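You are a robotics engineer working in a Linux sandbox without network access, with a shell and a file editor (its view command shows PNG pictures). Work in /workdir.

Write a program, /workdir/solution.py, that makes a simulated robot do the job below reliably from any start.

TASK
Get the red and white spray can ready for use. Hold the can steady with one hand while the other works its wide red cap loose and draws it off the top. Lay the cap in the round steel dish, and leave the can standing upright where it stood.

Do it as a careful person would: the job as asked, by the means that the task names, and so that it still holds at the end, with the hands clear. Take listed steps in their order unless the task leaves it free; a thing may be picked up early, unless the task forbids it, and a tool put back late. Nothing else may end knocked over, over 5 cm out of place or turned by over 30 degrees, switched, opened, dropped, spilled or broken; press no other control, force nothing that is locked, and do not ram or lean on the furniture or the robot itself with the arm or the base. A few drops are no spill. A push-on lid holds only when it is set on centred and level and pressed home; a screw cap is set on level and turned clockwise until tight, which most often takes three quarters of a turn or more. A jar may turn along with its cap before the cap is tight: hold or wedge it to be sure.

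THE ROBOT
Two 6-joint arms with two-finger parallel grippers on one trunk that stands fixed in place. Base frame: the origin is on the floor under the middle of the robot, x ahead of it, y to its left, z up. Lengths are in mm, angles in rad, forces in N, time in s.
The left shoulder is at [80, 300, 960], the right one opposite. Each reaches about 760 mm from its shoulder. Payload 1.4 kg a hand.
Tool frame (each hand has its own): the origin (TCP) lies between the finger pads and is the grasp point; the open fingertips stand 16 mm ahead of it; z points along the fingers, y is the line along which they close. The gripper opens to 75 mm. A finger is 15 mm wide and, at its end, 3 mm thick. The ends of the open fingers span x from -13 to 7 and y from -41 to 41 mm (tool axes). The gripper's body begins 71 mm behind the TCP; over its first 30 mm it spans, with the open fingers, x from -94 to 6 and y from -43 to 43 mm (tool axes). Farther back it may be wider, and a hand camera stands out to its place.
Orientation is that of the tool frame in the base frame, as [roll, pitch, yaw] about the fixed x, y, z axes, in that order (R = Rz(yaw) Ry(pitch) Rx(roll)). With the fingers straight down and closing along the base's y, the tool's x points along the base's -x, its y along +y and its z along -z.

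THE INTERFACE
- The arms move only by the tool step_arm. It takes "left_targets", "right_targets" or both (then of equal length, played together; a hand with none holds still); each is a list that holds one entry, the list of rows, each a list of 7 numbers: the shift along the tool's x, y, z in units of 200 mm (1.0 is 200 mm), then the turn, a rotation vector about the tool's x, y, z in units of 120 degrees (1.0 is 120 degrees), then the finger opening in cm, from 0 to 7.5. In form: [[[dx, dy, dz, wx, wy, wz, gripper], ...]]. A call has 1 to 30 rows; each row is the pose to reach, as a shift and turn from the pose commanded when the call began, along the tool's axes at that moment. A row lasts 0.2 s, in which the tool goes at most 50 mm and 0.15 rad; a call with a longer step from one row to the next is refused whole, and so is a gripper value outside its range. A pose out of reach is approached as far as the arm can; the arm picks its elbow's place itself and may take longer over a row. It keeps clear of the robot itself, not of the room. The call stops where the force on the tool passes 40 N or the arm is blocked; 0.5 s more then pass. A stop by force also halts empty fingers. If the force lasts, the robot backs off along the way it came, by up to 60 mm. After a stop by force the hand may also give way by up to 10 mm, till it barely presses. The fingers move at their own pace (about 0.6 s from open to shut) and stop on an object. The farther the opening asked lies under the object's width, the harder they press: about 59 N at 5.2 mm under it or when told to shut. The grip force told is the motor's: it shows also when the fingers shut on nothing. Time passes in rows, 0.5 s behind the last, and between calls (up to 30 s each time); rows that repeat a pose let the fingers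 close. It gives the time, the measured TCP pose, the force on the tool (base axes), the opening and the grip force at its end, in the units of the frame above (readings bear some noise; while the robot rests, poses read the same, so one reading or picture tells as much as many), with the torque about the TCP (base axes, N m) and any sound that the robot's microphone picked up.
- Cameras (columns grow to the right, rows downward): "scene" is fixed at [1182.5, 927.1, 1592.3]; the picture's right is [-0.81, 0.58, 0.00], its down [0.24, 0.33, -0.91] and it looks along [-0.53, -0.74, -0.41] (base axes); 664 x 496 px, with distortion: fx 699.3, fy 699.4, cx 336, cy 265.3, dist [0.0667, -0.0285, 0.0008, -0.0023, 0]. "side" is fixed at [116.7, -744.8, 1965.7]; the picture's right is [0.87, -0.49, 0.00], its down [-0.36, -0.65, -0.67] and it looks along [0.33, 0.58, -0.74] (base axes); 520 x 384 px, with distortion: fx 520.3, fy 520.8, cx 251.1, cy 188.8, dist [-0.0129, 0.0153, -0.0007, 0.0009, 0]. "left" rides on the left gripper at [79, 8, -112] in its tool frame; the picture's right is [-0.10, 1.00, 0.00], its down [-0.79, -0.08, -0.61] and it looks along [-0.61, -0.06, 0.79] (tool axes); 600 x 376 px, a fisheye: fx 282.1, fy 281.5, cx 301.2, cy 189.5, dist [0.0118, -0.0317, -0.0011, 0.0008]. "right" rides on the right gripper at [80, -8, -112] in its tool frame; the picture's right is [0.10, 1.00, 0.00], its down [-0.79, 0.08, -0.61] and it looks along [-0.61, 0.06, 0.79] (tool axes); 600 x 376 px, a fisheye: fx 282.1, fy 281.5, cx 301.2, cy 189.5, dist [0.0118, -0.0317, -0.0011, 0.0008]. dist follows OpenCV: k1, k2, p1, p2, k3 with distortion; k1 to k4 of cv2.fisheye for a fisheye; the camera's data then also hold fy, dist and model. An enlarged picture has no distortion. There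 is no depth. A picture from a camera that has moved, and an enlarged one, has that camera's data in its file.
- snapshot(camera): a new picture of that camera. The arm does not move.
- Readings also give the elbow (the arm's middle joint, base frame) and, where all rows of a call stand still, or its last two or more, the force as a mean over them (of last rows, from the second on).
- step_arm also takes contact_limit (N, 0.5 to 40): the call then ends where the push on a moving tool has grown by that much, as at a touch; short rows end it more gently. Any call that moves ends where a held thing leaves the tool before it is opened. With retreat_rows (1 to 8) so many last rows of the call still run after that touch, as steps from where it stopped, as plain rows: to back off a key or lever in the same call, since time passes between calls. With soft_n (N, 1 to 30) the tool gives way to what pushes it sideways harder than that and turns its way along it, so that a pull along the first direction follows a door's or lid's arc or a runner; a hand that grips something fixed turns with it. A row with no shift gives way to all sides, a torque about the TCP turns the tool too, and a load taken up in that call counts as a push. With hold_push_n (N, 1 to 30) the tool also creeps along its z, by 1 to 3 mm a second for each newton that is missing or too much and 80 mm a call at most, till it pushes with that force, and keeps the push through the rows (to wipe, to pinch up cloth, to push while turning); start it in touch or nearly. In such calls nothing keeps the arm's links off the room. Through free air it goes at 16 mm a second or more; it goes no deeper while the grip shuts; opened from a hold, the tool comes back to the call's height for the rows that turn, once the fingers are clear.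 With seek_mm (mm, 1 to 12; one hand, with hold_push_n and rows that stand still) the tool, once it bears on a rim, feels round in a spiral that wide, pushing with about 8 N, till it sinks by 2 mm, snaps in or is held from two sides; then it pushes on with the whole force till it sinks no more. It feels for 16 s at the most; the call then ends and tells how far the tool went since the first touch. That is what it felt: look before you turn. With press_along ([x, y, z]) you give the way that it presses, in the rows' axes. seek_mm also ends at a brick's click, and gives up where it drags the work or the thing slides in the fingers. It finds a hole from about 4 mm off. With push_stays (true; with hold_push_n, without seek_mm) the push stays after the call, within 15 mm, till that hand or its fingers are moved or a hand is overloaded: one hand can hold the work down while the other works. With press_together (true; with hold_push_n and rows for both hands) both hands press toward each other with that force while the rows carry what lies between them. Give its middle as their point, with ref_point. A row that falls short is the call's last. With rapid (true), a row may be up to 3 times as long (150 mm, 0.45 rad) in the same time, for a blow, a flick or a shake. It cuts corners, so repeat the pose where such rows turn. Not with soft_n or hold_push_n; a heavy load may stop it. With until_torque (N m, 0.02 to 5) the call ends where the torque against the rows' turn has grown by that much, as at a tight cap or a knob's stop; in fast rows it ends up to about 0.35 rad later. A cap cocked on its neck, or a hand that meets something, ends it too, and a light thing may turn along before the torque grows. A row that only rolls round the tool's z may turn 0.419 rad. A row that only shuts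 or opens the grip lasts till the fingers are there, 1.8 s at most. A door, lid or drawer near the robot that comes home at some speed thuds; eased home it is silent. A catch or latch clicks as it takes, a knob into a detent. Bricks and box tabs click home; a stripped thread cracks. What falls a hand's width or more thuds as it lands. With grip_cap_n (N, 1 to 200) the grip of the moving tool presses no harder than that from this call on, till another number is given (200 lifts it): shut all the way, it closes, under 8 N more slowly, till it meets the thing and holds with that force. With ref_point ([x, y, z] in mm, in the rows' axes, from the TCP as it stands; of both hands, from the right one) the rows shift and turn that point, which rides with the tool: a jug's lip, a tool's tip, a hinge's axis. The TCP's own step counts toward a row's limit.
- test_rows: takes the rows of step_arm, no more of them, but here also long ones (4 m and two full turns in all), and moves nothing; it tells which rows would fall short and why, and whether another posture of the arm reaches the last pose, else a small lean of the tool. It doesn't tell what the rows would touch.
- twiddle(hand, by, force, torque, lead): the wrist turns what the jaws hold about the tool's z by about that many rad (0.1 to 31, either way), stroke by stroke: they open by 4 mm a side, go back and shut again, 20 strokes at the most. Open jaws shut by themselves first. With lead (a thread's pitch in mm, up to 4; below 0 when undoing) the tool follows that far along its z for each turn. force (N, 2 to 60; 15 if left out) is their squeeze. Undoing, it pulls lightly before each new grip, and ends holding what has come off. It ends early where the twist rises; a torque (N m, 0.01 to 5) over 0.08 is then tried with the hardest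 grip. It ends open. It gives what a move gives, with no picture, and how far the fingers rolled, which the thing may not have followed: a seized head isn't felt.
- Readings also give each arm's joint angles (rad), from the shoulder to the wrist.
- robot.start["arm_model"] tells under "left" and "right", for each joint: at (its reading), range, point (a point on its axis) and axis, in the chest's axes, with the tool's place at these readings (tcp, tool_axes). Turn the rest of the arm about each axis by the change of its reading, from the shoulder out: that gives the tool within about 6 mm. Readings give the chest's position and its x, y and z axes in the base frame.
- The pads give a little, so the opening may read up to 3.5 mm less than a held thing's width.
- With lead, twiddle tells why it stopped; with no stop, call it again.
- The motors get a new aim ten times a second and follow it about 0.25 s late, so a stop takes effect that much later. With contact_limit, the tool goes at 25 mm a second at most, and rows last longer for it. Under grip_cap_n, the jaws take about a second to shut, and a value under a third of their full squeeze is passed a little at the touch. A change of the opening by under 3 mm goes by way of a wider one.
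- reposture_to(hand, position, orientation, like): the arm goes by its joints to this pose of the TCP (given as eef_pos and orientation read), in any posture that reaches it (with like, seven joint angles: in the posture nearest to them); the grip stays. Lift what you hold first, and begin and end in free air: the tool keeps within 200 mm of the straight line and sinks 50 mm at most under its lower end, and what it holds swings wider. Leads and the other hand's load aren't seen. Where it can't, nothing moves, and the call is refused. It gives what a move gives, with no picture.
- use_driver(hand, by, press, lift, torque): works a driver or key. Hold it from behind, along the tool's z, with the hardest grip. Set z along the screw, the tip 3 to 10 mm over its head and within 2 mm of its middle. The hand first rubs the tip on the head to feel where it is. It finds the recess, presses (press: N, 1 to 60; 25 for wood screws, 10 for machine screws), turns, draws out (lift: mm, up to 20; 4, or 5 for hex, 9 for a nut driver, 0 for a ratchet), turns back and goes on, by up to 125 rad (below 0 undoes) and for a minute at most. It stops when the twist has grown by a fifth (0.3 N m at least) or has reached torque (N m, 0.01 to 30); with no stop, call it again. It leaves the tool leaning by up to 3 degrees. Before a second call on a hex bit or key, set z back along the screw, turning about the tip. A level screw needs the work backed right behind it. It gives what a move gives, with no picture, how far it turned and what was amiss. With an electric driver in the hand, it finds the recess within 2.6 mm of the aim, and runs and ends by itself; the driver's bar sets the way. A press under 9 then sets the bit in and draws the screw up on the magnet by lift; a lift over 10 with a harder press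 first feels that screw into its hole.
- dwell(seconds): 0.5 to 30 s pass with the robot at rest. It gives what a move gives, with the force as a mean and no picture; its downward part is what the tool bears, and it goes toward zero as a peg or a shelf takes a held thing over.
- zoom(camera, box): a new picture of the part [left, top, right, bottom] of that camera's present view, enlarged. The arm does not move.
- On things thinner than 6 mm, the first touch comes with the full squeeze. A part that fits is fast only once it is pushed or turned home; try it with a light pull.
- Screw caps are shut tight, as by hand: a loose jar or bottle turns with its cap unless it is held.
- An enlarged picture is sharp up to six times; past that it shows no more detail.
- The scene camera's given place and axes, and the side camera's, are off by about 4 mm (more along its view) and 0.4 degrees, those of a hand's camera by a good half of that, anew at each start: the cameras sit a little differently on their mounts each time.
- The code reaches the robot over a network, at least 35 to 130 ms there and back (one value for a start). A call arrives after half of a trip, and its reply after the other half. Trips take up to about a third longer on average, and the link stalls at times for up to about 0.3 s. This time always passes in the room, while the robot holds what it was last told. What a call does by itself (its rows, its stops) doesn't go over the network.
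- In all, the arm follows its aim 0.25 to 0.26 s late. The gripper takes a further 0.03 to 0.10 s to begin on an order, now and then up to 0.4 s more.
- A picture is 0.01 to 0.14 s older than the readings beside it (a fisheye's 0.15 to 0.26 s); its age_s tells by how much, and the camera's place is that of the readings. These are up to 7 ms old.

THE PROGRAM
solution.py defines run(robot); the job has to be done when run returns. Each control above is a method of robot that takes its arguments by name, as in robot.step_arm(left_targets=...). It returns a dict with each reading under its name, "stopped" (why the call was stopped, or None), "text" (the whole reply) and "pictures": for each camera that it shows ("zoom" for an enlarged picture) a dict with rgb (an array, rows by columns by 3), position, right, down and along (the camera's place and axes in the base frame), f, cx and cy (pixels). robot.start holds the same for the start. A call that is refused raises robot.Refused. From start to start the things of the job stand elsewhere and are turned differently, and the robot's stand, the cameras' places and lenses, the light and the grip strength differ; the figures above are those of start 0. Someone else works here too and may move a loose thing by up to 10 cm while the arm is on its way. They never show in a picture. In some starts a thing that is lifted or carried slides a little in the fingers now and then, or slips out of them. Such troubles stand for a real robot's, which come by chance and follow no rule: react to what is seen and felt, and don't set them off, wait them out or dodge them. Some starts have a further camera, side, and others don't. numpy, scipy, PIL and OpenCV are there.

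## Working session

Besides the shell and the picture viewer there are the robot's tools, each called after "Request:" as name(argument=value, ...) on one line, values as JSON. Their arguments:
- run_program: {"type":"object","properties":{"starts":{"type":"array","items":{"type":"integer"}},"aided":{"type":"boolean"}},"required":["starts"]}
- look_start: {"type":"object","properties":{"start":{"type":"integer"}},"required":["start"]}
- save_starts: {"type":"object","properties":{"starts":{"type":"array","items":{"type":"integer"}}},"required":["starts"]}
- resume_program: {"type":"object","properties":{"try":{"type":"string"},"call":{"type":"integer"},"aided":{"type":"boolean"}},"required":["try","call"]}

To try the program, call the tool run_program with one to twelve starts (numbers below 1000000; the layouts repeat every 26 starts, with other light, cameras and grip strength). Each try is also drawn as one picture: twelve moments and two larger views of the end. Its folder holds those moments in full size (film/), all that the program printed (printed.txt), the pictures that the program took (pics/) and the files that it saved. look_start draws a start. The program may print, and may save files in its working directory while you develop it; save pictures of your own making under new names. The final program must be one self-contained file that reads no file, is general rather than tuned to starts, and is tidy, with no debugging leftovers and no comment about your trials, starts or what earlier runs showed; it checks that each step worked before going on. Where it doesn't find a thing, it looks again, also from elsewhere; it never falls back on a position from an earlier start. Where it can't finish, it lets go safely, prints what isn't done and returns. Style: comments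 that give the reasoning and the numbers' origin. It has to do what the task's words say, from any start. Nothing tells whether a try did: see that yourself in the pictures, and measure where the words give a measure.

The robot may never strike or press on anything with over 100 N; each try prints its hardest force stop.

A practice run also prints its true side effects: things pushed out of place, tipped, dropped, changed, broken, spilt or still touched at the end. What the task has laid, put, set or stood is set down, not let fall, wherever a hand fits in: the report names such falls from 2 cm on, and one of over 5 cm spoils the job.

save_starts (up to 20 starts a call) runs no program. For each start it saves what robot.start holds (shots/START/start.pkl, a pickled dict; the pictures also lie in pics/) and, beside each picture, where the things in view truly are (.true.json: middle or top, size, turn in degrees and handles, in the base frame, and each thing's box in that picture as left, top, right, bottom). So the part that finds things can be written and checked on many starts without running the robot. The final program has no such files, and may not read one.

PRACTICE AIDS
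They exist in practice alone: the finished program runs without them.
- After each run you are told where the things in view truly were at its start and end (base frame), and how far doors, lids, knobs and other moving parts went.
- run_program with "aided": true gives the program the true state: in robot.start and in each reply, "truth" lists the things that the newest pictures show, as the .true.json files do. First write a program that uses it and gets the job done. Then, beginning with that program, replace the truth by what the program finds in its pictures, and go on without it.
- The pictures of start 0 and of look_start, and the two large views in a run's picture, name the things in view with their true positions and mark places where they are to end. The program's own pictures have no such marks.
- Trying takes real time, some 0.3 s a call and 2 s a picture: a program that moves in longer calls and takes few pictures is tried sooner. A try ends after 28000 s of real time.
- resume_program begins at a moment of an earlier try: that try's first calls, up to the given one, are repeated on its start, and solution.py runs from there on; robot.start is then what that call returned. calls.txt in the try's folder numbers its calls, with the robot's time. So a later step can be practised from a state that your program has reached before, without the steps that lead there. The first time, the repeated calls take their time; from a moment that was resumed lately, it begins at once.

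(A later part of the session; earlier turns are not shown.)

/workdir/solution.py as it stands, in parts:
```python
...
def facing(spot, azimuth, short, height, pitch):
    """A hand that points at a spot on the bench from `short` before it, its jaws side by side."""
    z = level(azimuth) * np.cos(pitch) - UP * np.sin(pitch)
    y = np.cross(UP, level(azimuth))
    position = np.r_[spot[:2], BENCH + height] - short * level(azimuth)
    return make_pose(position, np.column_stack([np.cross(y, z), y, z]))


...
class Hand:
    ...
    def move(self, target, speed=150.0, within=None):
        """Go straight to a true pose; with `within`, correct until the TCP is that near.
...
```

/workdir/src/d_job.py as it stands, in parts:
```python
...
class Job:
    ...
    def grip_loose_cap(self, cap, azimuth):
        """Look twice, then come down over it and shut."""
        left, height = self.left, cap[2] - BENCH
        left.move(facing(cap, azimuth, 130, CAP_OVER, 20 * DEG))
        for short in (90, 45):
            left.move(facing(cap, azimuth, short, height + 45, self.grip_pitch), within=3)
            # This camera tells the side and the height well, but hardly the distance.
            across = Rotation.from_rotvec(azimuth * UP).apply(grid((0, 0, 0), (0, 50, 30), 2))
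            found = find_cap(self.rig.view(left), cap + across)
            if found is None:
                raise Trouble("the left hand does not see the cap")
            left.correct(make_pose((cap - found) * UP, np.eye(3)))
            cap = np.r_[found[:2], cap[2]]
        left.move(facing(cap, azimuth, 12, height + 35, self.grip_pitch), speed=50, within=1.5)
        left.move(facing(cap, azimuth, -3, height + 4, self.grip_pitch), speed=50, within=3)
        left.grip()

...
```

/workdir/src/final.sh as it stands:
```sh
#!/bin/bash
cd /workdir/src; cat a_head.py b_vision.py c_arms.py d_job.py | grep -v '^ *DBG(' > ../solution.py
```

```bash
cd /workdir/src && python - <<'EOF'
def sub(f,a,b):
    s=open(f).read(); assert s.count(a)==1,(f,a,s.count(a)); open(f,'w').write(s.replace(a,b))
sub('d_job.py','''            left.move(facing(cap, azimuth, short, height + 45, self.grip_pitch), within=3)
''','''            lookout = facing(cap, azimuth, short, height + 45, self.grip_pitch)
            left.move(lookout, speed=100, within=3)
''')
EOF
./final.sh; cd ..; python -c "
import importlib.util as u
s=u.spec_from_file_location('s','solution.py'); m=u.module_from_spec(s); s.loader.exec_module(m); print(m.run)"; md5sum solution.py; rm -rf src_v5; cp -r src src_v5; cp solution.py src_v5/final_solution.py; ls runs/036_start315; cat runs/036_start315/printed.txt | head
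```

```text
<function run at 0x7f2825b151c0>
a035cc65267a54bec556499b59f0d070  solution.py
calls.txt
film
film.png
log.txt
pics
printed.txt
s01_side.pkl
s02_right.pkl
s03_side.pkl
s04_scene.pkl
s05_side.pkl
s06_scene.pkl
s07_right.pkl
s08_right.pkl
s09_right.pkl
s10_side.pkl
s11_scene.pkl
s12_right.pkl
s13_side.pkl
s14_scene.pkl
s15_right.pkl
s16_right.pkl
s17_right.pkl
s18_left.pkl
s19_left.pkl
s20_left.pkl
s21_side.pkl
s22_scene.pkl
s23_left.pkl
s24_right.pkl
s25_side.pkl
s26_scene.pkl
s27_right.pkl
s28_right.pkl
s29_right.pkl
s30_right.pkl
s31_side.pkl
s32_scene.pkl
solution.py
```

Request:
run_program(starts=[1000,1001,1002,1003,1004,1005,1006,1007,1008,1009,1010,1011])

```text
start 1000: the program ran to its end; ended at 122 s after 104 calls; force stops 0; side effects: none; picture: runs/037_start1000/film.png
truly, at the start (base frame, mm): penetrating oil can middle [550.0, -197.0, 1021.0], turned -25.0 degrees; parts dish top [562.0, -16.0, 954.0], turned -35.0 degrees; lid middle [550.0, -197.0, 1093.0], turned -25.0 degrees; steel parts dish middle [562.0, -16.0, 961.0], turned -35.0 degrees
truly, at the end (base frame, mm): penetrating oil can middle [542.0, -196.0, 1021.0], turned -73.0 degrees; parts dish top [562.0, -16.0, 954.0], turned -35.0 degrees; lid middle [563.0, -11.0, 977.0], turned -46.0 degrees; steel parts dish middle [562.0, -16.0, 961.0], turned -35.0 degrees
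truly, parts that move: shaft handwheel turns from 0 (shut) to 360 (open) degrees: -0 at the start, -0 to -0 on the way, -0 at the end; hex cover bolt turns from 0 (shut) to 180 (open) degrees: 0 at the start, 0 to 0 on the way, 0 at the end; slotted cover screw turns from 0 (shut) to 360 (open) degrees: 0 at the start, 0 to 0 on the way, 0 at the end; gearbox cover slides from -1 (shut) to 1 (open) mm: 0 at the start, 0 to 0 on the way, 0 at the end
The can slipped in the fingers.
The can slipped in the fingers.

start 1001: the program ran to its end; ended at 71 s after 61 calls; force stops 0; side effects: none; picture: runs/037_start1001/film.png
truly, at the start (base frame, mm): penetrating oil can middle [588.0, -67.0, 1021.0], turned 42.0 degrees; parts dish top [613.0, 168.0, 954.0], turned 5.0 degrees; steel parts dish middle [613.0, 168.0, 961.0], turned 5.0 degrees; lid middle [588.0, -67.0, 1093.0], turned 42.0 degrees
truly, at the end (base frame, mm): penetrating oil can middle [587.0, -64.0, 1021.0], turned 43.0 degrees; parts dish top [613.0, 168.0, 954.0], turned 5.0 degrees; lid middle [606.0, 163.0, 977.0], turned 75.0 degrees; steel parts dish middle [613.0, 168.0, 961.0], turned 5.0 degrees
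truly, parts that move: shaft handwheel turns from 0 (shut) to 360 (open) degrees: -0 at the start, -0 to -0 on the way, -0 at the end; hex cover bolt turns from 0 (shut) to 180 (open) degrees: 0 at the start, 0 to 0 on the way, 0 at the end

start 1002: the program ran to its end; ended at 143 s after 123 calls; force stops 0; side effects: none; picture: runs/037_start1002/film.png
truly, at the start (base frame, mm): penetrating oil can middle [597.0, -222.0, 1021.0], turned -125.0 degrees; parts dish top [595.0, -56.0, 954.0], turned 64.0 degrees; lid middle [597.0, -222.0, 1093.0], turned -125.0 degrees; steel parts dish middle [595.0, -56.0, 961.0], turned 64.0 degrees
truly, at the end (base frame, mm): penetrating oil can middle [602.0, -222.0, 1021.0], turned -125.0 degrees; parts dish top [595.0, -56.0, 954.0], turned 64.0 degrees; lid middle [604.0, -54.0, 977.0], turned -90.0 degrees; steel parts dish middle [595.0, -56.0, 961.0], turned 64.0 degrees; orange flat screwdriver middle [780.0, -252.0, 953.0], turned -86.0 degrees
truly, parts that move: hex cover bolt turns from 0 (shut) to 180 (open) degrees: 0 at the start, 0 to 0 on the way, 0 at the end; shaft handwheel turns from 0 (shut) to 360 (open) degrees: -0 at the start, -0 to -0 on the way, -0 at the end; gearbox cover slides from -1 (shut) to 1 (open) mm: 0 at the start, 0 to 0 on the way, 0 at the end; slotted cover screw turns from 0 (shut) to 360 (open) degrees: 0 at the start, 0 to 0 on the way, 0 at the end; socket cap screw turns from 0 (shut) to 360 (open) degrees: 0 at the start, 0 to 0 on the way, 0 at the end; filler pipe turns from 0 (shut) to 180 (open) degrees: 0 at the start, 0 to 0 on the way, 0 at the end

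start 1003: the program ran to its end; ended at 134 s after 119 calls; force stops 0; side effects: none; picture: runs/037_start1003/film.png
truly, at the start (base frame, mm): penetrating oil can middle [568.0, -92.0, 1021.0], turned -95.0 degrees; parts dish top [612.0, 197.0, 954.0], turned -109.0 degrees; steel parts dish middle [612.0, 197.0, 961.0], turned -109.0 degrees; lid middle [568.0, -92.0, 1093.0], turned -95.0 degrees
truly, at the end (base frame, mm): penetrating oil can middle [570.0, -89.0, 1021.0], turned -95.0 degrees; parts dish top [612.0, 197.0, 954.0], turned -109.0 degrees; lid middle [608.0, 198.0, 977.0], turned -44.0 degrees; steel parts dish middle [612.0, 197.0, 961.0], turned -109.0 degrees; orange flat screwdriver middle [780.0, -202.0, 953.0], turned -86.0 degrees
truly, parts that move: shaft handwheel turns from 0 (shut) to 360 (open) degrees: -0 at the start, -0 to -0 on the way, -0 at the end; hex cover bolt turns from 0 (shut) to 180 (open) degrees: 0 at the start, 0 to 0 on the way, 0 at the end

start 1004: the program ran to its end; ended at 172 s after 154 calls; force stops 0; side effects: none; picture: runs/037_start1004/film.png
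truly, at the start (base frame, mm): penetrating oil can middle [624.0, -28.0, 1021.0], turned 90.0 degrees; parts dish top [631.0, 122.0, 954.0], turned -106.0 degrees; steel parts dish middle [631.0, 122.0, 961.0], turned -106.0 degrees; lid middle [624.0, -28.0, 1093.0], turned 90.0 degrees
truly, at the end (base frame, mm): penetrating oil can middle [628.0, -24.0, 1021.0], turned 94.0 degrees; parts dish top [631.0, 122.0, 954.0], turned -106.0 degrees; lid middle [631.0, 118.0, 977.0], turned 132.0 degrees; steel parts dish middle [631.0, 122.0, 961.0], turned -106.0 degrees; orange flat screwdriver middle [830.0, -202.0, 953.0], turned -86.0 degrees
truly, parts that move: shaft handwheel turns from 0 (shut) to 360 (open) degrees: -0 at the start, -0 to -0 on the way, -0 at the end; hex cover bolt turns from 0 (shut) to 180 (open) degrees: 0 at the start, 0 to 0 on the way, 0 at the end
The can slipped in the fingers.

start 1005: the program ran to its end; ended at 73 s after 60 calls; force stops 0; side effects: none; picture: runs/037_start1005/film.png
truly, at the start (base frame, mm): penetrating oil can middle [536.0, -84.0, 1021.0], turned 23.0 degrees; parts dish top [620.0, 85.0, 954.0], turned -28.0 degrees; lid middle [536.0, -84.0, 1093.0], turned 23.0 degrees; steel parts dish middle [620.0, 85.0, 961.0], turned -28.0 degrees
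truly, at the end (base frame, mm): penetrating oil can middle [536.0, -85.0, 1021.0], turned 23.0 degrees; parts dish top [620.0, 85.0, 954.0], turned -28.0 degrees; lid middle [615.0, 91.0, 977.0], turned 50.0 degrees; steel parts dish middle [620.0, 85.0, 961.0], turned -28.0 degrees
truly, parts that move: shaft handwheel turns from 0 (shut) to 360 (open) degrees: -0 at the start, -0 to -0 on the way, -0 at the end

start 1006: the program ran to its end; ended at 80 s after 68 calls; force stops 0; side effects: none; picture: runs/037_start1006/film.png
truly, at the start (base frame, mm): penetrating oil can middle [601.0, -96.0, 1021.0], turned -9.0 degrees; parts dish top [631.0, 147.0, 954.0], turned 135.0 degrees; steel parts dish middle [631.0, 147.0, 961.0], turned 135.0 degrees; lid middle [601.0, -96.0, 1093.0], turned -9.0 degrees; orange flat screwdriver middle [830.0, -252.0, 953.0], turned -86.0 degrees
truly, at the end (base frame, mm): penetrating oil can middle [599.0, -95.0, 1021.0], turned -12.0 degrees; parts dish top [631.0, 147.0, 954.0], turned 135.0 degrees; lid middle [633.0, 146.0, 977.0], turned 20.0 degrees; steel parts dish middle [631.0, 147.0, 961.0], turned 135.0 degrees
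truly, parts that move: shaft handwheel turns from 0 (shut) to 360 (open) degrees: -0 at the start, -0 to -0 on the way, -0 at the end; hex cover bolt turns from 0 (shut) to 180 (open) degrees: 0 at the start, 0 to 0 on the way, 0 at the end

start 1007: the program ran to its end; ended at 78 s after 62 calls; force stops 0; side effects: none; picture: runs/037_start1007/film.png
truly, at the start (base frame, mm): penetrating oil can middle [621.0, -98.0, 1021.0], turned 70.0 degrees; parts dish top [688.0, 132.0, 954.0], turned -34.0 degrees; steel parts dish middle [688.0, 132.0, 961.0], turned -34.0 degrees; lid middle [621.0, -98.0, 1093.0], turned 70.0 degrees
truly, at the end (base frame, mm): penetrating oil can middle [619.0, -95.0, 1021.0], turned 72.0 degrees; parts dish top [688.0, 132.0, 954.0], turned -34.0 degrees; lid middle [687.0, 132.0, 977.0], turned 102.0 degrees; steel parts dish middle [688.0, 132.0, 961.0], turned -34.0 degrees
truly, parts that move: shaft handwheel turns from 0 (shut) to 360 (open) degrees: -0 at the start, -0 to -0 on the way, -0 at the end; hex cover bolt turns from 0 (shut) to 180 (open) degrees: 0 at the start, 0 to 0 on the way, 0 at the end

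start 1008: the program ran to its end; ended at 183 s after 152 calls; force stops 0; side effects: none; picture: runs/037_start1008/film.png
truly, at the start (base frame, mm): penetrating oil can middle [649.0, -210.0, 1021.0], turned -148.0 degrees; parts dish top [744.0, -34.0, 954.0], turned -85.0 degrees; lid middle [649.0, -210.0, 1093.0], turned -148.0 degrees; steel parts dish middle [744.0, -34.0, 961.0], turned -85.0 degrees
truly, at the end (base frame, mm): penetrating oil can middle [656.0, -212.0, 1021.0], turned -150.0 degrees; parts dish top [744.0, -34.0, 954.0], turned -85.0 degrees; lid middle [723.0, -22.0, 977.0], turned -103.0 degrees; steel parts dish middle [744.0, -34.0, 961.0], turned -85.0 degrees
truly, parts that move: hex cover bolt turns from 0 (shut) to 180 (open) degrees: 0 at the start, 0 to 0 on the way, 0 at the end; shaft handwheel turns from 0 (shut) to 360 (open) degrees: -0 at the start, -0 to -0 on the way, -0 at the end; gearbox cover slides from -1 (shut) to 1 (open) mm: 0 at the start, 0 to 0 on the way, 0 at the end; slotted cover screw turns from 0 (shut) to 360 (open) degrees: 0 at the start, 0 to 0 on the way, 0 at the end; socket cap screw turns from 0 (shut) to 360 (open) degrees: 0 at the start, 0 to 0 on the way, 0 at the end

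start 1009: the program ran to its end; ended at 77 s after 64 calls; force stops 0; side effects: none; picture: runs/037_start1009/film.png
truly, at the start (base frame, mm): penetrating oil can middle [603.0, -39.0, 1021.0], turned 137.0 degrees; parts dish top [695.0, 106.0, 954.0], turned 8.0 degrees; steel parts dish middle [695.0, 106.0, 961.0], turned 8.0 degrees; lid middle [603.0, -39.0, 1093.0], turned 137.0 degrees
truly, at the end (base frame, mm): penetrating oil can middle [598.0, -40.0, 1021.0], turned 134.0 degrees; parts dish top [695.0, 106.0, 954.0], turned 8.0 degrees; lid middle [687.0, 112.0, 977.0], turned 169.0 degrees; steel parts dish middle [695.0, 106.0, 961.0], turned 8.0 degrees
truly, parts that move: shaft handwheel turns from 0 (shut) to 360 (open) degrees: -0 at the start, -0 to -0 on the way, -0 at the end

start 1010: the program ran to its end; ended at 155 s after 129 calls; force stops 0; side effects: none; picture: runs/037_start1010/film.png
truly, at the start (base frame, mm): penetrating oil can middle [613.0, -160.0, 1021.0], turned 82.0 degrees; parts dish top [618.0, 214.0, 954.0], turned -65.0 degrees; steel parts dish middle [618.0, 214.0, 961.0], turned -65.0 degrees; lid middle [613.0, -160.0, 1093.0], turned 82.0 degrees
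truly, at the end (base frame, mm): penetrating oil can middle [613.0, -162.0, 1021.0], turned 82.0 degrees; parts dish top [618.0, 214.0, 954.0], turned -65.0 degrees; lid middle [629.0, 212.0, 977.0], turned 137.0 degrees; steel parts dish middle [618.0, 214.0, 961.0], turned -65.0 degrees
truly, parts that move: hex cover bolt turns from 0 (shut) to 180 (open) degrees: 0 at the start, 0 to 0 on the way, 0 at the end; shaft handwheel turns from 0 (shut) to 360 (open) degrees: -0 at the start, -0 to -0 on the way, -0 at the end; gearbox cover slides from -1 (shut) to 1 (open) mm: 0 at the start, 0 to 0 on the way, 0 at the end; slotted cover screw turns from 0 (shut) to 360 (open) degrees: 0 at the start, 0 to 0 on the way, 0 at the end; socket cap screw turns from 0 (shut) to 360 (open) degrees: 0 at the start, 0 to 0 on the way, 0 at the end

start 1011: the program ran to its end; ended at 205 s after 161 calls; force stops 0; side effects: none; picture: runs/037_start1011/film.png
truly, at the start (base frame, mm): penetrating oil can middle [720.0, -77.0, 1021.0], turned -97.0 degrees; parts dish top [611.0, 95.0, 954.0], turned -133.0 degrees; steel parts dish middle [611.0, 95.0, 961.0], turned -133.0 degrees; lid middle [720.0, -77.0, 1093.0], turned -97.0 degrees
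truly, at the end (base frame, mm): penetrating oil can middle [718.0, -74.0, 1021.0], turned -98.0 degrees; parts dish top [611.0, 95.0, 954.0], turned -133.0 degrees; lid middle [614.0, 93.0, 977.0], turned -57.0 degrees; steel parts dish middle [611.0, 95.0, 961.0], turned -133.0 degrees; orange flat screwdriver middle [830.0, -202.0, 953.0], turned -86.0 degrees; broad plastic scraper middle [826.0, -2.0, 942.0], turned -87.0 degrees
truly, parts that move: shaft handwheel turns from 0 (shut) to 360 (open) degrees: -0 at the start, -0 to -0 on the way, -0 at the end; hex cover bolt turns from 0 (shut) to 180 (open) degrees: 0 at the start, 0 to 0 on the way, 0 at the end; slotted cover screw turns from 0 (shut) to 360 (open) degrees: 0 at the start, 0 to 0 on the way, 0 at the end; gearbox cover slides from -1 (shut) to 1 (open) mm: 0 at the start, 0 to 0 on the way, 0 at the end
The can slipped in the fingers.
```

View /workdir/runs/037_start1000/film.png

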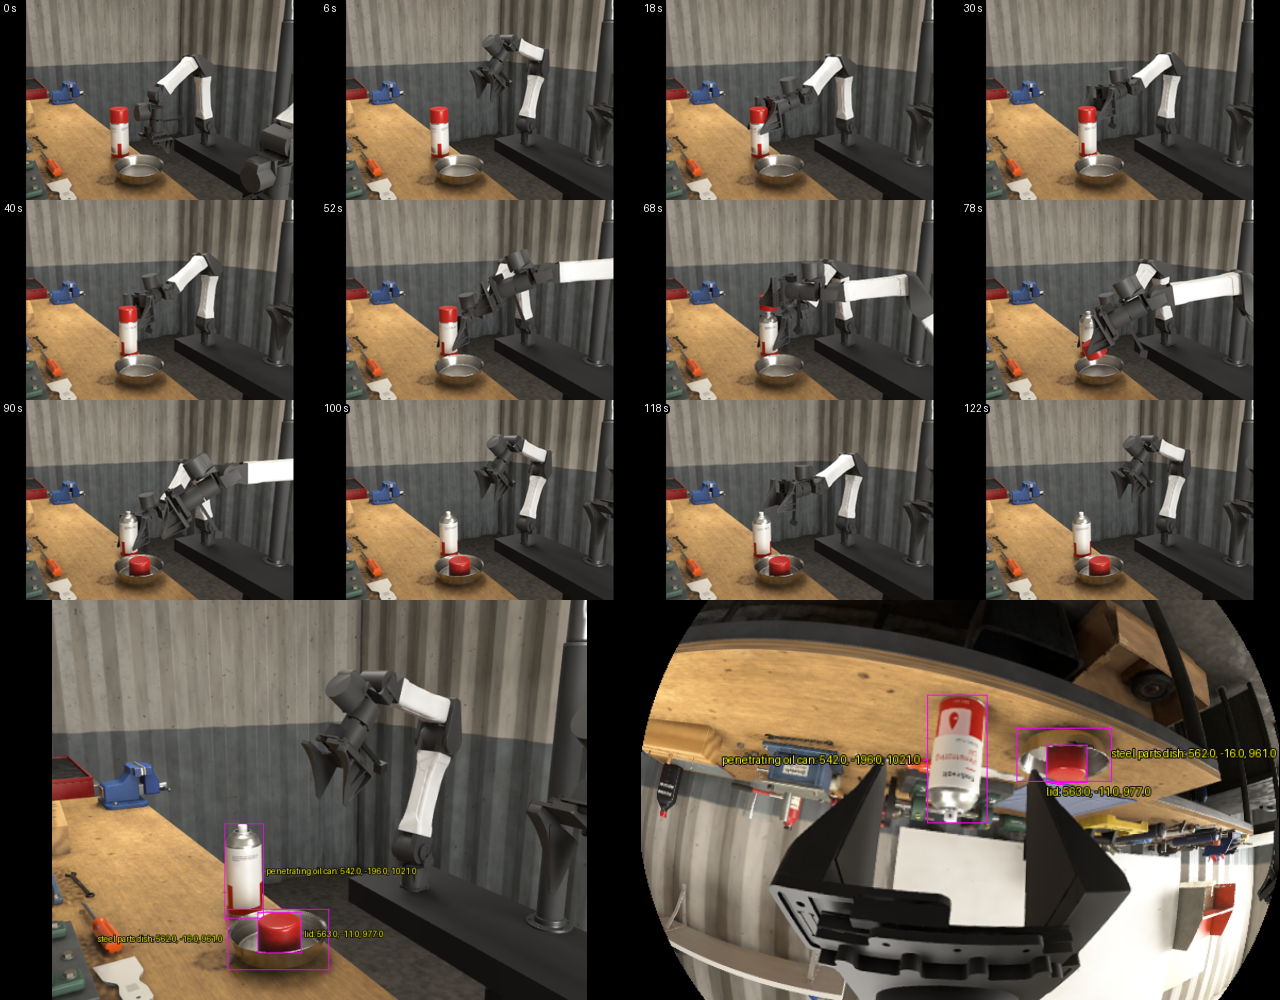

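Request:
run_program(starts=[1012,1013,1014,1015,1016,1017,1018,1019,1020,1021,1022,1023])

```text
start 1012: the program ran to its end; ended at 175 s after 153 calls; force stops 0; side effects: none; picture: runs/038_start1012/film.png
truly, at the start (base frame, mm): penetrating oil can middle [637.0, -246.0, 1021.0], turned -29.0 degrees; parts dish top [633.0, 151.0, 954.0], turned 41.0 degrees; steel parts dish middle [633.0, 151.0, 961.0], turned 41.0 degrees; lid middle [637.0, -246.0, 1093.0], turned -29.0 degrees; orange flat screwdriver middle [830.0, -252.0, 953.0], turned -86.0 degrees
truly, at the end (base frame, mm): penetrating oil can middle [646.0, -245.0, 1021.0], turned -36.0 degrees; parts dish top [633.0, 151.0, 954.0], turned 41.0 degrees; lid middle [629.0, 146.0, 977.0], turned 27.0 degrees; steel parts dish middle [633.0, 151.0, 961.0], turned 41.0 degrees; orange flat screwdriver middle [830.0, -252.0, 953.0], turned -86.0 degrees
truly, parts that move: hex cover bolt turns from 0 (shut) to 180 (open) degrees: 0 at the start, 0 to 0 on the way, 0 at the end; shaft handwheel turns from 0 (shut) to 360 (open) degrees: -0 at the start, -0 to -0 on the way, -0 at the end; gearbox cover slides from -1 (shut) to 1 (open) mm: 0 at the start, 0 to 0 on the way, 0 at the end; socket cap screw turns from 0 (shut) to 360 (open) degrees: 0 at the start, 0 to 0 on the way, 0 at the end; slotted cover screw turns from 0 (shut) to 360 (open) degrees: 0 at the start, 0 to 0 on the way, 0 at the end; filler pipe turns from 0 (shut) to 180 (open) degrees: 0 at the start, 0 to 0 on the way, 0 at the end

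start 1013: the program ran to its end; ended at 77 s after 59 calls; force stops 0; side effects: none; picture: runs/038_start1013/film.png
truly, at the start (base frame, mm): penetrating oil can middle [627.0, -90.0, 1021.0], turned -137.0 degrees; parts dish top [688.0, 126.0, 954.0], turned 110.0 degrees; steel parts dish middle [688.0, 126.0, 961.0], turned 110.0 degrees; lid middle [627.0, -90.0, 1093.0], turned -137.0 degrees
truly, at the end (base frame, mm): penetrating oil can middle [619.0, -94.0, 1021.0], turned -136.0 degrees; parts dish top [688.0, 126.0, 954.0], turned 110.0 degrees; lid middle [688.0, 128.0, 977.0], turned -116.0 degrees; steel parts dish middle [688.0, 126.0, 961.0], turned 110.0 degrees
truly, parts that move: shaft handwheel turns from 0 (shut) to 360 (open) degrees: -0 at the start, -0 to -0 on the way, -0 at the end; hex cover bolt turns from 0 (shut) to 180 (open) degrees: 0 at the start, 0 to 0 on the way, 0 at the end

start 1014: the program ran to its end; ended at 156 s after 136 calls; force stops 0; side effects: none; picture: runs/038_start1014/film.png
truly, at the start (base frame, mm): penetrating oil can middle [635.0, -134.0, 1021.0], turned 167.0 degrees; parts dish top [675.0, 209.0, 954.0], turned 128.0 degrees; steel parts dish middle [675.0, 209.0, 961.0], turned 128.0 degrees; lid middle [635.0, -134.0, 1093.0], turned 167.0 degrees
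truly, at the end (base frame, mm): penetrating oil can middle [638.0, -130.0, 1021.0], turned 169.0 degrees; parts dish top [675.0, 209.0, 954.0], turned 128.0 degrees; lid middle [664.0, 209.0, 977.0], turned -118.0 degrees; steel parts dish middle [675.0, 209.0, 961.0], turned 128.0 degrees
truly, parts that move: shaft handwheel turns from 0 (shut) to 360 (open) degrees: -0 at the start, -0 to -0 on the way, -0 at the end; hex cover bolt turns from 0 (shut) to 180 (open) degrees: 0 at the start, 0 to 0 on the way, 0 at the end

start 1015: the program ran to its end; ended at 164 s after 137 calls; force stops 0; side effects: none; picture: runs/038_start1015/film.png
truly, at the start (base frame, mm): penetrating oil can middle [684.0, -67.0, 1021.0], turned 47.0 degrees; parts dish top [645.0, 185.0, 954.0], turned -130.0 degrees; steel parts dish middle [645.0, 185.0, 961.0], turned -130.0 degrees; lid middle [684.0, -67.0, 1093.0], turned 47.0 degrees; orange flat screwdriver middle [830.0, -252.0, 953.0], turned -86.0 degrees
truly, at the end (base frame, mm): penetrating oil can middle [690.0, -65.0, 1021.0], turned 47.0 degrees; parts dish top [645.0, 185.0, 954.0], turned -130.0 degrees; lid middle [637.0, 190.0, 977.0], turned 87.0 degrees; steel parts dish middle [645.0, 185.0, 961.0], turned -130.0 degrees; orange flat screwdriver middle [830.0, -252.0, 953.0], turned -86.0 degrees; broad plastic scraper middle [826.0, -52.0, 942.0], turned -87.0 degrees
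truly, parts that move: shaft handwheel turns from 0 (shut) to 360 (open) degrees: -0 at the start, -0 to -0 on the way, -0 at the end; hex cover bolt turns from 0 (shut) to 180 (open) degrees: 0 at the start, 0 to 0 on the way, 0 at the end

start 1016: the program ran to its end; ended at 77 s after 61 calls; force stops 0; side effects: none; picture: runs/038_start1016/film.png
truly, at the start (base frame, mm): penetrating oil can middle [520.0, -81.0, 1021.0], turned -111.0 degrees; parts dish top [618.0, 107.0, 954.0], turned 173.0 degrees; lid middle [520.0, -81.0, 1093.0], turned -111.0 degrees; steel parts dish middle [618.0, 107.0, 961.0], turned 173.0 degrees
truly, at the end (base frame, mm): penetrating oil can middle [519.0, -79.0, 1021.0], turned -107.0 degrees; parts dish top [618.0, 107.0, 954.0], turned 173.0 degrees; lid middle [618.0, 112.0, 977.0], turned -75.0 degrees; steel parts dish middle [618.0, 107.0, 961.0], turned 173.0 degrees
truly, parts that move: shaft handwheel turns from 0 (shut) to 360 (open) degrees: -0 at the start, -0 to -0 on the way, -0 at the end; hex cover bolt turns from 0 (shut) to 180 (open) degrees: 0 at the start, 0 to 0 on the way, 0 at the end

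start 1017: the program ran to its end; ended at 163 s after 134 calls; force stops 0; side effects: none; picture: runs/038_start1017/film.png
truly, at the start (base frame, mm): penetrating oil can middle [676.0, -162.0, 1021.0], turned -124.0 degrees; parts dish top [613.0, 65.0, 954.0], turned -24.0 degrees; steel parts dish middle [613.0, 65.0, 961.0], turned -24.0 degrees; lid middle [676.0, -162.0, 1093.0], turned -124.0 degrees
truly, at the end (base frame, mm): penetrating oil can middle [686.0, -160.0, 1021.0], turned -123.0 degrees; parts dish top [613.0, 65.0, 954.0], turned -24.0 degrees; lid middle [613.0, 71.0, 977.0], turned -80.0 degrees; steel parts dish middle [613.0, 65.0, 961.0], turned -24.0 degrees; orange flat screwdriver middle [830.0, -202.0, 953.0], turned -86.0 degrees
truly, parts that move: shaft handwheel turns from 0 (shut) to 360 (open) degrees: -0 at the start, -0 to -0 on the way, -0 at the end; hex cover bolt turns from 0 (shut) to 180 (open) degrees: 0 at the start, 0 to 0 on the way, 0 at the end; gearbox cover slides from -1 (shut) to 1 (open) mm: 0 at the start, 0 to 0 on the way, 0 at the end; slotted cover screw turns from 0 (shut) to 360 (open) degrees: 0 at the start, 0 to 0 on the way, 0 at the end; socket cap screw turns from 0 (shut) to 360 (open) degrees: 0 at the start, 0 to 0 on the way, 0 at the end; filler pipe turns from 0 (shut) to 180 (open) degrees: 0 at the start, 0 to 0 on the way, 0 at the end

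start 1018: the program ran to its end; ended at 150 s after 131 calls; force stops 0; side effects: none; picture: runs/038_start1018/film.png
truly, at the start (base frame, mm): penetrating oil can middle [591.0, -250.0, 1021.0], turned 90.0 degrees; parts dish top [625.0, 156.0, 954.0], turned 180.0 degrees; steel parts dish middle [625.0, 156.0, 961.0], turned 180.0 degrees; lid middle [591.0, -250.0, 1093.0], turned 90.0 degrees
truly, at the end (base frame, mm): penetrating oil can middle [596.0, -250.0, 1021.0], turned 91.0 degrees; parts dish top [625.0, 156.0, 954.0], turned 180.0 degrees; lid middle [628.0, 156.0, 977.0], turned 153.0 degrees; steel parts dish middle [625.0, 156.0, 961.0], turned 180.0 degrees
truly, parts that move: hex cover bolt turns from 0 (shut) to 180 (open) degrees: 0 at the start, 0 to 0 on the way, 0 at the end; shaft handwheel turns from 0 (shut) to 360 (open) degrees: -0 at the start, -0 to -0 on the way, -0 at the end; socket cap screw turns from 0 (shut) to 360 (open) degrees: 0 at the start, 0 to 0 on the way, 0 at the end; gearbox cover slides from -1 (shut) to 1 (open) mm: 0 at the start, 0 to 0 on the way, 0 at the end; slotted cover screw turns from 0 (shut) to 360 (open) degrees: 0 at the start, 0 to 0 on the way, 0 at the end; filler pipe turns from 0 (shut) to 180 (open) degrees: 0 at the start, 0 to 0 on the way, 0 at the end

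start 1019: the program ran to its end; ended at 149 s after 123 calls; force stops 0; side effects: none; picture: runs/038_start1019/film.png
truly, at the start (base frame, mm): penetrating oil can middle [565.0, -143.0, 1021.0], turned 155.0 degrees; parts dish top [627.0, 146.0, 954.0], turned 103.0 degrees; steel parts dish middle [627.0, 146.0, 961.0], turned 103.0 degrees; lid middle [565.0, -143.0, 1093.0], turned 155.0 degrees
truly, at the end (base frame, mm): penetrating oil can middle [569.0, -142.0, 1021.0], turned 153.0 degrees; parts dish top [627.0, 146.0, 954.0], turned 103.0 degrees; lid middle [629.0, 153.0, 977.0], turned -159.0 degrees; steel parts dish middle [627.0, 146.0, 961.0], turned 103.0 degrees
truly, parts that move: shaft handwheel turns from 0 (shut) to 360 (open) degrees: -0 at the start, -0 to -0 on the way, -0 at the end; hex cover bolt turns from 0 (shut) to 180 (open) degrees: 0 at the start, 0 to 0 on the way, 0 at the end; slotted cover screw turns from 0 (shut) to 360 (open) degrees: 0 at the start, 0 to 0 on the way, 0 at the end; gearbox cover slides from -1 (shut) to 1 (open) mm: 0 at the start, 0 to 0 on the way, 0 at the end; socket cap screw turns from 0 (shut) to 360 (open) degrees: 0 at the start, 0 to 0 on the way, 0 at the end

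start 1020: the program ran to its end; ended at 147 s after 125 calls; force stops 0; side effects: none; picture: runs/038_start1020/film.png
truly, at the start (base frame, mm): penetrating oil can middle [524.0, -246.0, 1021.0], turned -56.0 degrees; parts dish top [570.0, 34.0, 954.0], turned -138.0 degrees; lid middle [524.0, -246.0, 1093.0], turned -56.0 degrees; steel parts dish middle [570.0, 34.0, 961.0], turned -138.0 degrees
truly, at the end (base frame, mm): penetrating oil can middle [528.0, -244.0, 1021.0], turned -55.0 degrees; parts dish top [570.0, 34.0, 954.0], turned -138.0 degrees; lid middle [569.0, 45.0, 977.0], turned -11.0 degrees; steel parts dish middle [570.0, 34.0, 961.0], turned -138.0 degrees
truly, parts that move: hex cover bolt turns from 0 (shut) to 180 (open) degrees: 0 at the start, 0 to 0 on the way, 0 at the end; shaft handwheel turns from 0 (shut) to 360 (open) degrees: -0 at the start, -0 to -0 on the way, -0 at the end; socket cap screw turns from 0 (shut) to 360 (open) degrees: 0 at the start, 0 to 0 on the way, 0 at the end; gearbox cover slides from -1 (shut) to 1 (open) mm: 0 at the start, 0 to 0 on the way, 0 at the end; slotted cover screw turns from 0 (shut) to 360 (open) degrees: 0 at the start, 0 to 0 on the way, 0 at the end; filler pipe turns from 0 (shut) to 180 (open) degrees: 0 at the start, 0 to 0 on the way, 0 at the end

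start 1021: the program ran to its end; ended at 77 s after 63 calls; force stops 0; side effects: none; picture: runs/038_start1021/film.png
truly, at the start (base frame, mm): penetrating oil can middle [522.0, -40.0, 1021.0], turned 115.0 degrees; parts dish top [567.0, 197.0, 954.0], turned -5.0 degrees; steel parts dish middle [567.0, 197.0, 961.0], turned -5.0 degrees; lid middle [522.0, -40.0, 1093.0], turned 115.0 degrees
truly, at the end (base frame, mm): penetrating oil can middle [522.0, -39.0, 1021.0], turned 116.0 degrees; parts dish top [567.0, 197.0, 954.0], turned -5.0 degrees; lid middle [562.0, 206.0, 977.0], turned 148.0 degrees; steel parts dish middle [567.0, 197.0, 961.0], turned -5.0 degrees
truly, parts that move: shaft handwheel turns from 0 (shut) to 360 (open) degrees: -0 at the start, -0 to -0 on the way, -0 at the end

start 1022: the program ran to its end; ended at 163 s after 134 calls; force stops 0; side effects: none; picture: runs/038_start1022/film.png
truly, at the start (base frame, mm): penetrating oil can middle [607.0, -279.0, 1021.0], turned -166.0 degrees; parts dish top [662.0, 73.0, 954.0], turned -81.0 degrees; lid middle [607.0, -279.0, 1093.0], turned -166.0 degrees; steel parts dish middle [662.0, 73.0, 961.0], turned -81.0 degrees; orange flat screwdriver middle [830.0, -252.0, 953.0], turned -86.0 degrees
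truly, at the end (base frame, mm): penetrating oil can middle [617.0, -277.0, 1021.0], turned -165.0 degrees; parts dish top [662.0, 73.0, 954.0], turned -81.0 degrees; lid middle [662.0, 74.0, 977.0], turned -100.0 degrees; steel parts dish middle [662.0, 73.0, 961.0], turned -81.0 degrees
truly, parts that move: hex cover bolt turns from 0 (shut) to 180 (open) degrees: 0 at the start, 0 to 0 on the way, 0 at the end; shaft handwheel turns from 0 (shut) to 360 (open) degrees: -0 at the start, -0 to -0 on the way, -0 at the end; socket cap screw turns from 0 (shut) to 360 (open) degrees: 0 at the start, 0 to 0 on the way, 0 at the end; gearbox cover slides from -1 (shut) to 1 (open) mm: 0 at the start, 0 to 0 on the way, 0 at the end; slotted cover screw turns from 0 (shut) to 360 (open) degrees: 0 at the start, 0 to 0 on the way, 0 at the end; filler pipe turns from 0 (shut) to 180 (open) degrees: 0 at the start, 0 to 0 on the way, 0 at the end

start 1023: the program ran to its end; ended at 168 s after 139 calls; force stops 0; side effects: none; picture: runs/038_start1023/film.png
truly, at the start (base frame, mm): penetrating oil can middle [620.0, -186.0, 1021.0], turned 123.0 degrees; parts dish top [687.0, 134.0, 954.0], turned -117.0 degrees; lid middle [620.0, -186.0, 1093.0], turned 123.0 degrees; steel parts dish middle [687.0, 134.0, 961.0], turned -117.0 degrees
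truly, at the end (base frame, mm): penetrating oil can middle [625.0, -193.0, 1021.0], turned 121.0 degrees; parts dish top [687.0, 134.0, 954.0], turned -117.0 degrees; lid middle [691.0, 134.0, 977.0], turned 179.0 degrees; steel parts dish middle [687.0, 134.0, 961.0], turned -117.0 degrees
truly, parts that move: shaft handwheel turns from 0 (shut) to 360 (open) degrees: -0 at the start, -0 to -0 on the way, -0 at the end; hex cover bolt turns from 0 (shut) to 180 (open) degrees: 0 at the start, 0 to 0 on the way, 0 at the end
```

Request:
run_program(starts=[1024,1025,52077,131313,240019,377001,468210,555555,612345,700123,864200,999001])

```text
start 1024: the program ran to its end; ended at 173 s after 151 calls; force stops 0; side effects: none; picture: runs/039_start1024/film.png
truly, at the start (base frame, mm): penetrating oil can middle [663.0, -79.0, 1021.0], turned -169.0 degrees; parts dish top [635.0, 119.0, 954.0], turned 169.0 degrees; steel parts dish middle [635.0, 119.0, 961.0], turned 169.0 degrees; lid middle [663.0, -79.0, 1093.0], turned -169.0 degrees; black combination spanner middle [826.0, -334.0, 942.0], turned -84.0 degrees
truly, at the end (base frame, mm): penetrating oil can middle [664.0, -74.0, 1021.0], turned -166.0 degrees; parts dish top [635.0, 119.0, 954.0], turned 169.0 degrees; lid middle [640.0, 126.0, 977.0], turned -134.0 degrees; steel parts dish middle [635.0, 119.0, 961.0], turned 169.0 degrees; orange flat screwdriver middle [830.0, -102.0, 953.0], turned -86.0 degrees; black combination spanner middle [826.0, -334.0, 942.0], turned -84.0 degrees
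truly, parts that move: hex cover bolt turns from 0 (shut) to 180 (open) degrees: 0 at the start, 0 to 0 on the way, 0 at the end; shaft handwheel turns from 0 (shut) to 360 (open) degrees: -0 at the start, -0 to -0 on the way, -0 at the end; socket cap screw turns from 0 (shut) to 360 (open) degrees: 0 at the start, 0 to 0 on the way, 0 at the end; gearbox cover slides from -1 (shut) to 1 (open) mm: 0 at the start, 0 to 0 on the way, 0 at the end; slotted cover screw turns from 0 (shut) to 360 (open) degrees: 0 at the start, 0 to 0 on the way, 0 at the end; filler pipe turns from 0 (shut) to 180 (open) degrees: 0 at the start, 0 to 0 on the way, 0 at the end
The can slipped in the fingers.

start 1025: the program ran to its end; ended at 150 s after 126 calls; force stops 0; side effects: none; picture: runs/039_start1025/film.png
truly, at the start (base frame, mm): penetrating oil can middle [658.0, -119.0, 1021.0], turned 174.0 degrees; parts dish top [617.0, 156.0, 954.0], turned 127.0 degrees; steel parts dish middle [617.0, 156.0, 961.0], turned 127.0 degrees; lid middle [658.0, -119.0, 1093.0], turned 174.0 degrees; orange flat screwdriver middle [830.0, -252.0, 953.0], turned -86.0 degrees
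truly, at the end (base frame, mm): penetrating oil can middle [662.0, -113.0, 1021.0], turned 144.0 degrees; parts dish top [617.0, 156.0, 954.0], turned 127.0 degrees; lid middle [614.0, 160.0, 977.0], turned -171.0 degrees; steel parts dish middle [617.0, 156.0, 961.0], turned 127.0 degrees; orange flat screwdriver middle [830.0, -252.0, 953.0], turned -86.0 degrees; broad plastic scraper middle [826.0, -52.0, 942.0], turned -87.0 degrees
truly, parts that move: shaft handwheel turns from 0 (shut) to 360 (open) degrees: -0 at the start, -0 to -0 on the way, -0 at the end; hex cover bolt turns from 0 (shut) to 180 (open) degrees: 0 at the start, 0 to 0 on the way, 0 at the end; slotted cover screw turns from 0 (shut) to 360 (open) degrees: 0 at the start, 0 to 0 on the way, 0 at the end
The can slipped in the fingers.

start 52077: the program ran to its end; ended at 81 s after 61 calls; force stops 0; side effects: none; picture: runs/039_start52077/film.png
truly, at the start (base frame, mm): penetrating oil can middle [627.0, -90.0, 1021.0], turned -137.0 degrees; parts dish top [688.0, 126.0, 954.0], turned 110.0 degrees; steel parts dish middle [688.0, 126.0, 961.0], turned 110.0 degrees; lid middle [627.0, -90.0, 1093.0], turned -137.0 degrees
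truly, at the end (base frame, mm): penetrating oil can middle [622.0, -90.0, 1021.0], turned -142.0 degrees; parts dish top [688.0, 126.0, 954.0], turned 110.0 degrees; lid middle [687.0, 128.0, 977.0], turned -115.0 degrees; steel parts dish middle [688.0, 126.0, 961.0], turned 110.0 degrees
truly, parts that move: shaft handwheel turns from 0 (shut) to 360 (open) degrees: -0 at the start, -0 to -0 on the way, -0 at the end; hex cover bolt turns from 0 (shut) to 180 (open) degrees: 0 at the start, 0 to 0 on the way, 0 at the end

start 131313: the program ran to its end; ended at 78 s after 67 calls; force stops 0; side effects: none; picture: runs/039_start131313/film.png
truly, at the start (base frame, mm): penetrating oil can middle [588.0, -67.0, 1021.0], turned 42.0 degrees; parts dish top [613.0, 168.0, 954.0], turned 5.0 degrees; steel parts dish middle [613.0, 168.0, 961.0], turned 5.0 degrees; lid middle [588.0, -67.0, 1093.0], turned 42.0 degrees
truly, at the end (base frame, mm): penetrating oil can middle [586.0, -63.0, 1021.0], turned 44.0 degrees; parts dish top [613.0, 168.0, 954.0], turned 5.0 degrees; lid middle [617.0, 166.0, 977.0], turned 74.0 degrees; steel parts dish middle [613.0, 168.0, 961.0], turned 5.0 degrees
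truly, parts that move: shaft handwheel turns from 0 (shut) to 360 (open) degrees: -0 at the start, -0 to -0 on the way, -0 at the end; hex cover bolt turns from 0 (shut) to 180 (open) degrees: 0 at the start, 0 to 0 on the way, 0 at the end

start 240019: the program ran to its end; ended at 76 s after 62 calls; force stops 0; side effects: none; picture: runs/039_start240019/film.png
truly, at the start (base frame, mm): penetrating oil can middle [588.0, -67.0, 1021.0], turned 42.0 degrees; parts dish top [613.0, 168.0, 954.0], turned 5.0 degrees; steel parts dish middle [613.0, 168.0, 961.0], turned 5.0 degrees; lid middle [588.0, -67.0, 1093.0], turned 42.0 degrees
truly, at the end (base frame, mm): penetrating oil can middle [586.0, -62.0, 1021.0], turned 44.0 degrees; parts dish top [613.0, 168.0, 954.0], turned 5.0 degrees; lid middle [609.0, 168.0, 977.0], turned 76.0 degrees; steel parts dish middle [613.0, 168.0, 961.0], turned 5.0 degrees
truly, parts that move: shaft handwheel turns from 0 (shut) to 360 (open) degrees: -0 at the start, -0 to -0 on the way, -0 at the end; hex cover bolt turns from 0 (shut) to 180 (open) degrees: 0 at the start, 0 to 0 on the way, 0 at the end

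start 377001: the program ran to its end; ended at 140 s after 117 calls; force stops 0; side effects: none; picture: runs/039_start377001/film.png
truly, at the start (base frame, mm): penetrating oil can middle [684.0, -67.0, 1021.0], turned 47.0 degrees; parts dish top [645.0, 185.0, 954.0], turned -130.0 degrees; steel parts dish middle [645.0, 185.0, 961.0], turned -130.0 degrees; lid middle [684.0, -67.0, 1093.0], turned 47.0 degrees; orange flat screwdriver middle [830.0, -252.0, 953.0], turned -86.0 degrees
truly, at the end (base frame, mm): penetrating oil can middle [689.0, -63.0, 1021.0], turned 21.0 degrees; parts dish top [645.0, 185.0, 954.0], turned -130.0 degrees; lid middle [632.0, 190.0, 977.0], turned 73.0 degrees; steel parts dish middle [645.0, 185.0, 961.0], turned -130.0 degrees; orange flat screwdriver middle [830.0, -252.0, 953.0], turned -86.0 degrees; broad plastic scraper middle [826.0, -52.0, 942.0], turned -87.0 degrees
truly, parts that move: shaft handwheel turns from 0 (shut) to 360 (open) degrees: -0 at the start, -0 to -0 on the way, -0 at the end; hex cover bolt turns from 0 (shut) to 180 (open) degrees: 0 at the start, 0 to 0 on the way, 0 at the end
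The can slipped in the fingers.

start 468210: the program ran to its end; ended at 73 s after 58 calls; force stops 0; side effects: none; picture: runs/039_start468210/film.png
truly, at the start (base frame, mm): penetrating oil can middle [520.0, -81.0, 1021.0], turned -111.0 degrees; parts dish top [618.0, 107.0, 954.0], turned 173.0 degrees; steel parts dish middle [618.0, 107.0, 961.0], turned 173.0 degrees; lid middle [520.0, -81.0, 1093.0], turned -111.0 degrees
truly, at the end (base frame, mm): penetrating oil can middle [518.0, -79.0, 1021.0], turned -107.0 degrees; parts dish top [618.0, 107.0, 954.0], turned 173.0 degrees; lid middle [619.0, 110.0, 977.0], turned -76.0 degrees; steel parts dish middle [618.0, 107.0, 961.0], turned 173.0 degrees
truly, parts that move: shaft handwheel turns from 0 (shut) to 360 (open) degrees: -0 at the start, -0 to -0 on the way, -0 at the end; hex cover bolt turns from 0 (shut) to 180 (open) degrees: 0 at the start, 0 to 0 on the way, 0 at the end

start 555555: the program ran to its end; ended at 70 s after 59 calls; force stops 0; side effects: none; picture: runs/039_start555555/film.png
truly, at the start (base frame, mm): penetrating oil can middle [588.0, -67.0, 1021.0], turned 42.0 degrees; parts dish top [613.0, 168.0, 954.0], turned 5.0 degrees; steel parts dish middle [613.0, 168.0, 961.0], turned 5.0 degrees; lid middle [588.0, -67.0, 1093.0], turned 42.0 degrees
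truly, at the end (base frame, mm): penetrating oil can middle [587.0, -63.0, 1021.0], turned 43.0 degrees; parts dish top [613.0, 168.0, 954.0], turned 5.0 degrees; lid middle [612.0, 163.0, 977.0], turned 78.0 degrees; steel parts dish middle [613.0, 168.0, 961.0], turned 5.0 degrees
truly, parts that move: shaft handwheel turns from 0 (shut) to 360 (open) degrees: -0 at the start, -0 to -0 on the way, -0 at the end; hex cover bolt turns from 0 (shut) to 180 (open) degrees: 0 at the start, 0 to 0 on the way, 0 at the end

start 612345: the program ran to its end; ended at 82 s after 62 calls; force stops 0; side effects: none; picture: runs/039_start612345/film.png
truly, at the start (base frame, mm): penetrating oil can middle [621.0, -98.0, 1021.0], turned 70.0 degrees; parts dish top [688.0, 132.0, 954.0], turned -34.0 degrees; steel parts dish middle [688.0, 132.0, 961.0], turned -34.0 degrees; lid middle [621.0, -98.0, 1093.0], turned 70.0 degrees
truly, at the end (base frame, mm): penetrating oil can middle [618.0, -98.0, 1021.0], turned 69.0 degrees; parts dish top [688.0, 132.0, 954.0], turned -34.0 degrees; lid middle [677.0, 138.0, 977.0], turned 96.0 degrees; steel parts dish middle [688.0, 132.0, 961.0], turned -34.0 degrees
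truly, parts that move: shaft handwheel turns from 0 (shut) to 360 (open) degrees: -0 at the start, -0 to -0 on the way, -0 at the end; hex cover bolt turns from 0 (shut) to 180 (open) degrees: 0 at the start, 0 to 0 on the way, 0 at the end

start 700123: the program ran to its end; ended at 85 s after 68 calls; force stops 0; side effects: none; picture: runs/039_start700123/film.png
truly, at the start (base frame, mm): penetrating oil can middle [603.0, -39.0, 1021.0], turned 137.0 degrees; parts dish top [695.0, 106.0, 954.0], turned 8.0 degrees; steel parts dish middle [695.0, 106.0, 961.0], turned 8.0 degrees; lid middle [603.0, -39.0, 1093.0], turned 137.0 degrees
truly, at the end (base frame, mm): penetrating oil can middle [606.0, -38.0, 1021.0], turned 127.0 degrees; parts dish top [695.0, 106.0, 954.0], turned 8.0 degrees; lid middle [681.0, 107.0, 977.0], turned 169.0 degrees; steel parts dish middle [695.0, 106.0, 961.0], turned 8.0 degrees
truly, parts that move: shaft handwheel turns from 0 (shut) to 360 (open) degrees: -0 at the start, -0 to -0 on the way, -0 at the end; hex cover bolt turns from 0 (shut) to 180 (open) degrees: 0 at the start, 0 to 0 on the way, 0 at the end

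start 864200: the program ran to its end; ended at 151 s after 124 calls; force stops 0; side effects: none; picture: runs/039_start864200/film.png
truly, at the start (base frame, mm): penetrating oil can middle [550.0, -197.0, 1021.0], turned -25.0 degrees; parts dish top [562.0, -16.0, 954.0], turned -35.0 degrees; lid middle [550.0, -197.0, 1093.0], turned -25.0 degrees; steel parts dish middle [562.0, -16.0, 961.0], turned -35.0 degrees
truly, at the end (base frame, mm): penetrating oil can middle [551.0, -191.0, 1021.0], turned -26.0 degrees; parts dish top [562.0, -16.0, 954.0], turned -35.0 degrees; lid middle [564.0, -16.0, 977.0], turned 13.0 degrees; steel parts dish middle [562.0, -16.0, 961.0], turned -35.0 degrees
truly, parts that move: shaft handwheel turns from 0 (shut) to 360 (open) degrees: -0 at the start, -0 to -0 on the way, -0 at the end; hex cover bolt turns from 0 (shut) to 180 (open) degrees: 0 at the start, 0 to 0 on the way, 0 at the end; slotted cover screw turns from 0 (shut) to 360 (open) degrees: 0 at the start, 0 to 0 on the way, 0 at the end; gearbox cover slides from -1 (shut) to 1 (open) mm: 0 at the start, 0 to 0 on the way, 0 at the end

start 999001: the program ran to its end; ended at 159 s after 127 calls; force stops 0; side effects: none; picture: runs/039_start999001/film.png
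truly, at the start (base frame, mm): penetrating oil can middle [676.0, -162.0, 1021.0], turned -124.0 degrees; parts dish top [613.0, 65.0, 954.0], turned -24.0 degrees; steel parts dish middle [613.0, 65.0, 961.0], turned -24.0 degrees; lid middle [676.0, -162.0, 1093.0], turned -124.0 degrees
truly, at the end (base frame, mm): penetrating oil can middle [683.0, -159.0, 1021.0], turned -123.0 degrees; parts dish top [613.0, 65.0, 954.0], turned -24.0 degrees; lid middle [614.0, 68.0, 977.0], turned -79.0 degrees; steel parts dish middle [613.0, 65.0, 961.0], turned -24.0 degrees; orange flat screwdriver middle [830.0, -202.0, 953.0], turned -86.0 degrees
truly, parts that move: hex cover bolt turns from 0 (shut) to 180 (open) degrees: 0 at the start, 0 to 0 on the way, 0 at the end; shaft handwheel turns from 0 (shut) to 360 (open) degrees: -0 at the start, -0 to -0 on the way, -0 at the end; gearbox cover slides from -1 (shut) to 1 (open) mm: 0 at the start, 0 to 0 on the way, 0 at the end; slotted cover screw turns from 0 (shut) to 360 (open) degrees: 0 at the start, 0 to 0 on the way, 0 at the end; socket cap screw turns from 0 (shut) to 360 (open) degrees: 0 at the start, 0 to 0 on the way, 0 at the end; filler pipe turns from 0 (shut) to 180 (open) degrees: 0 at the start, 0 to 0 on the way, 0 at the end
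```

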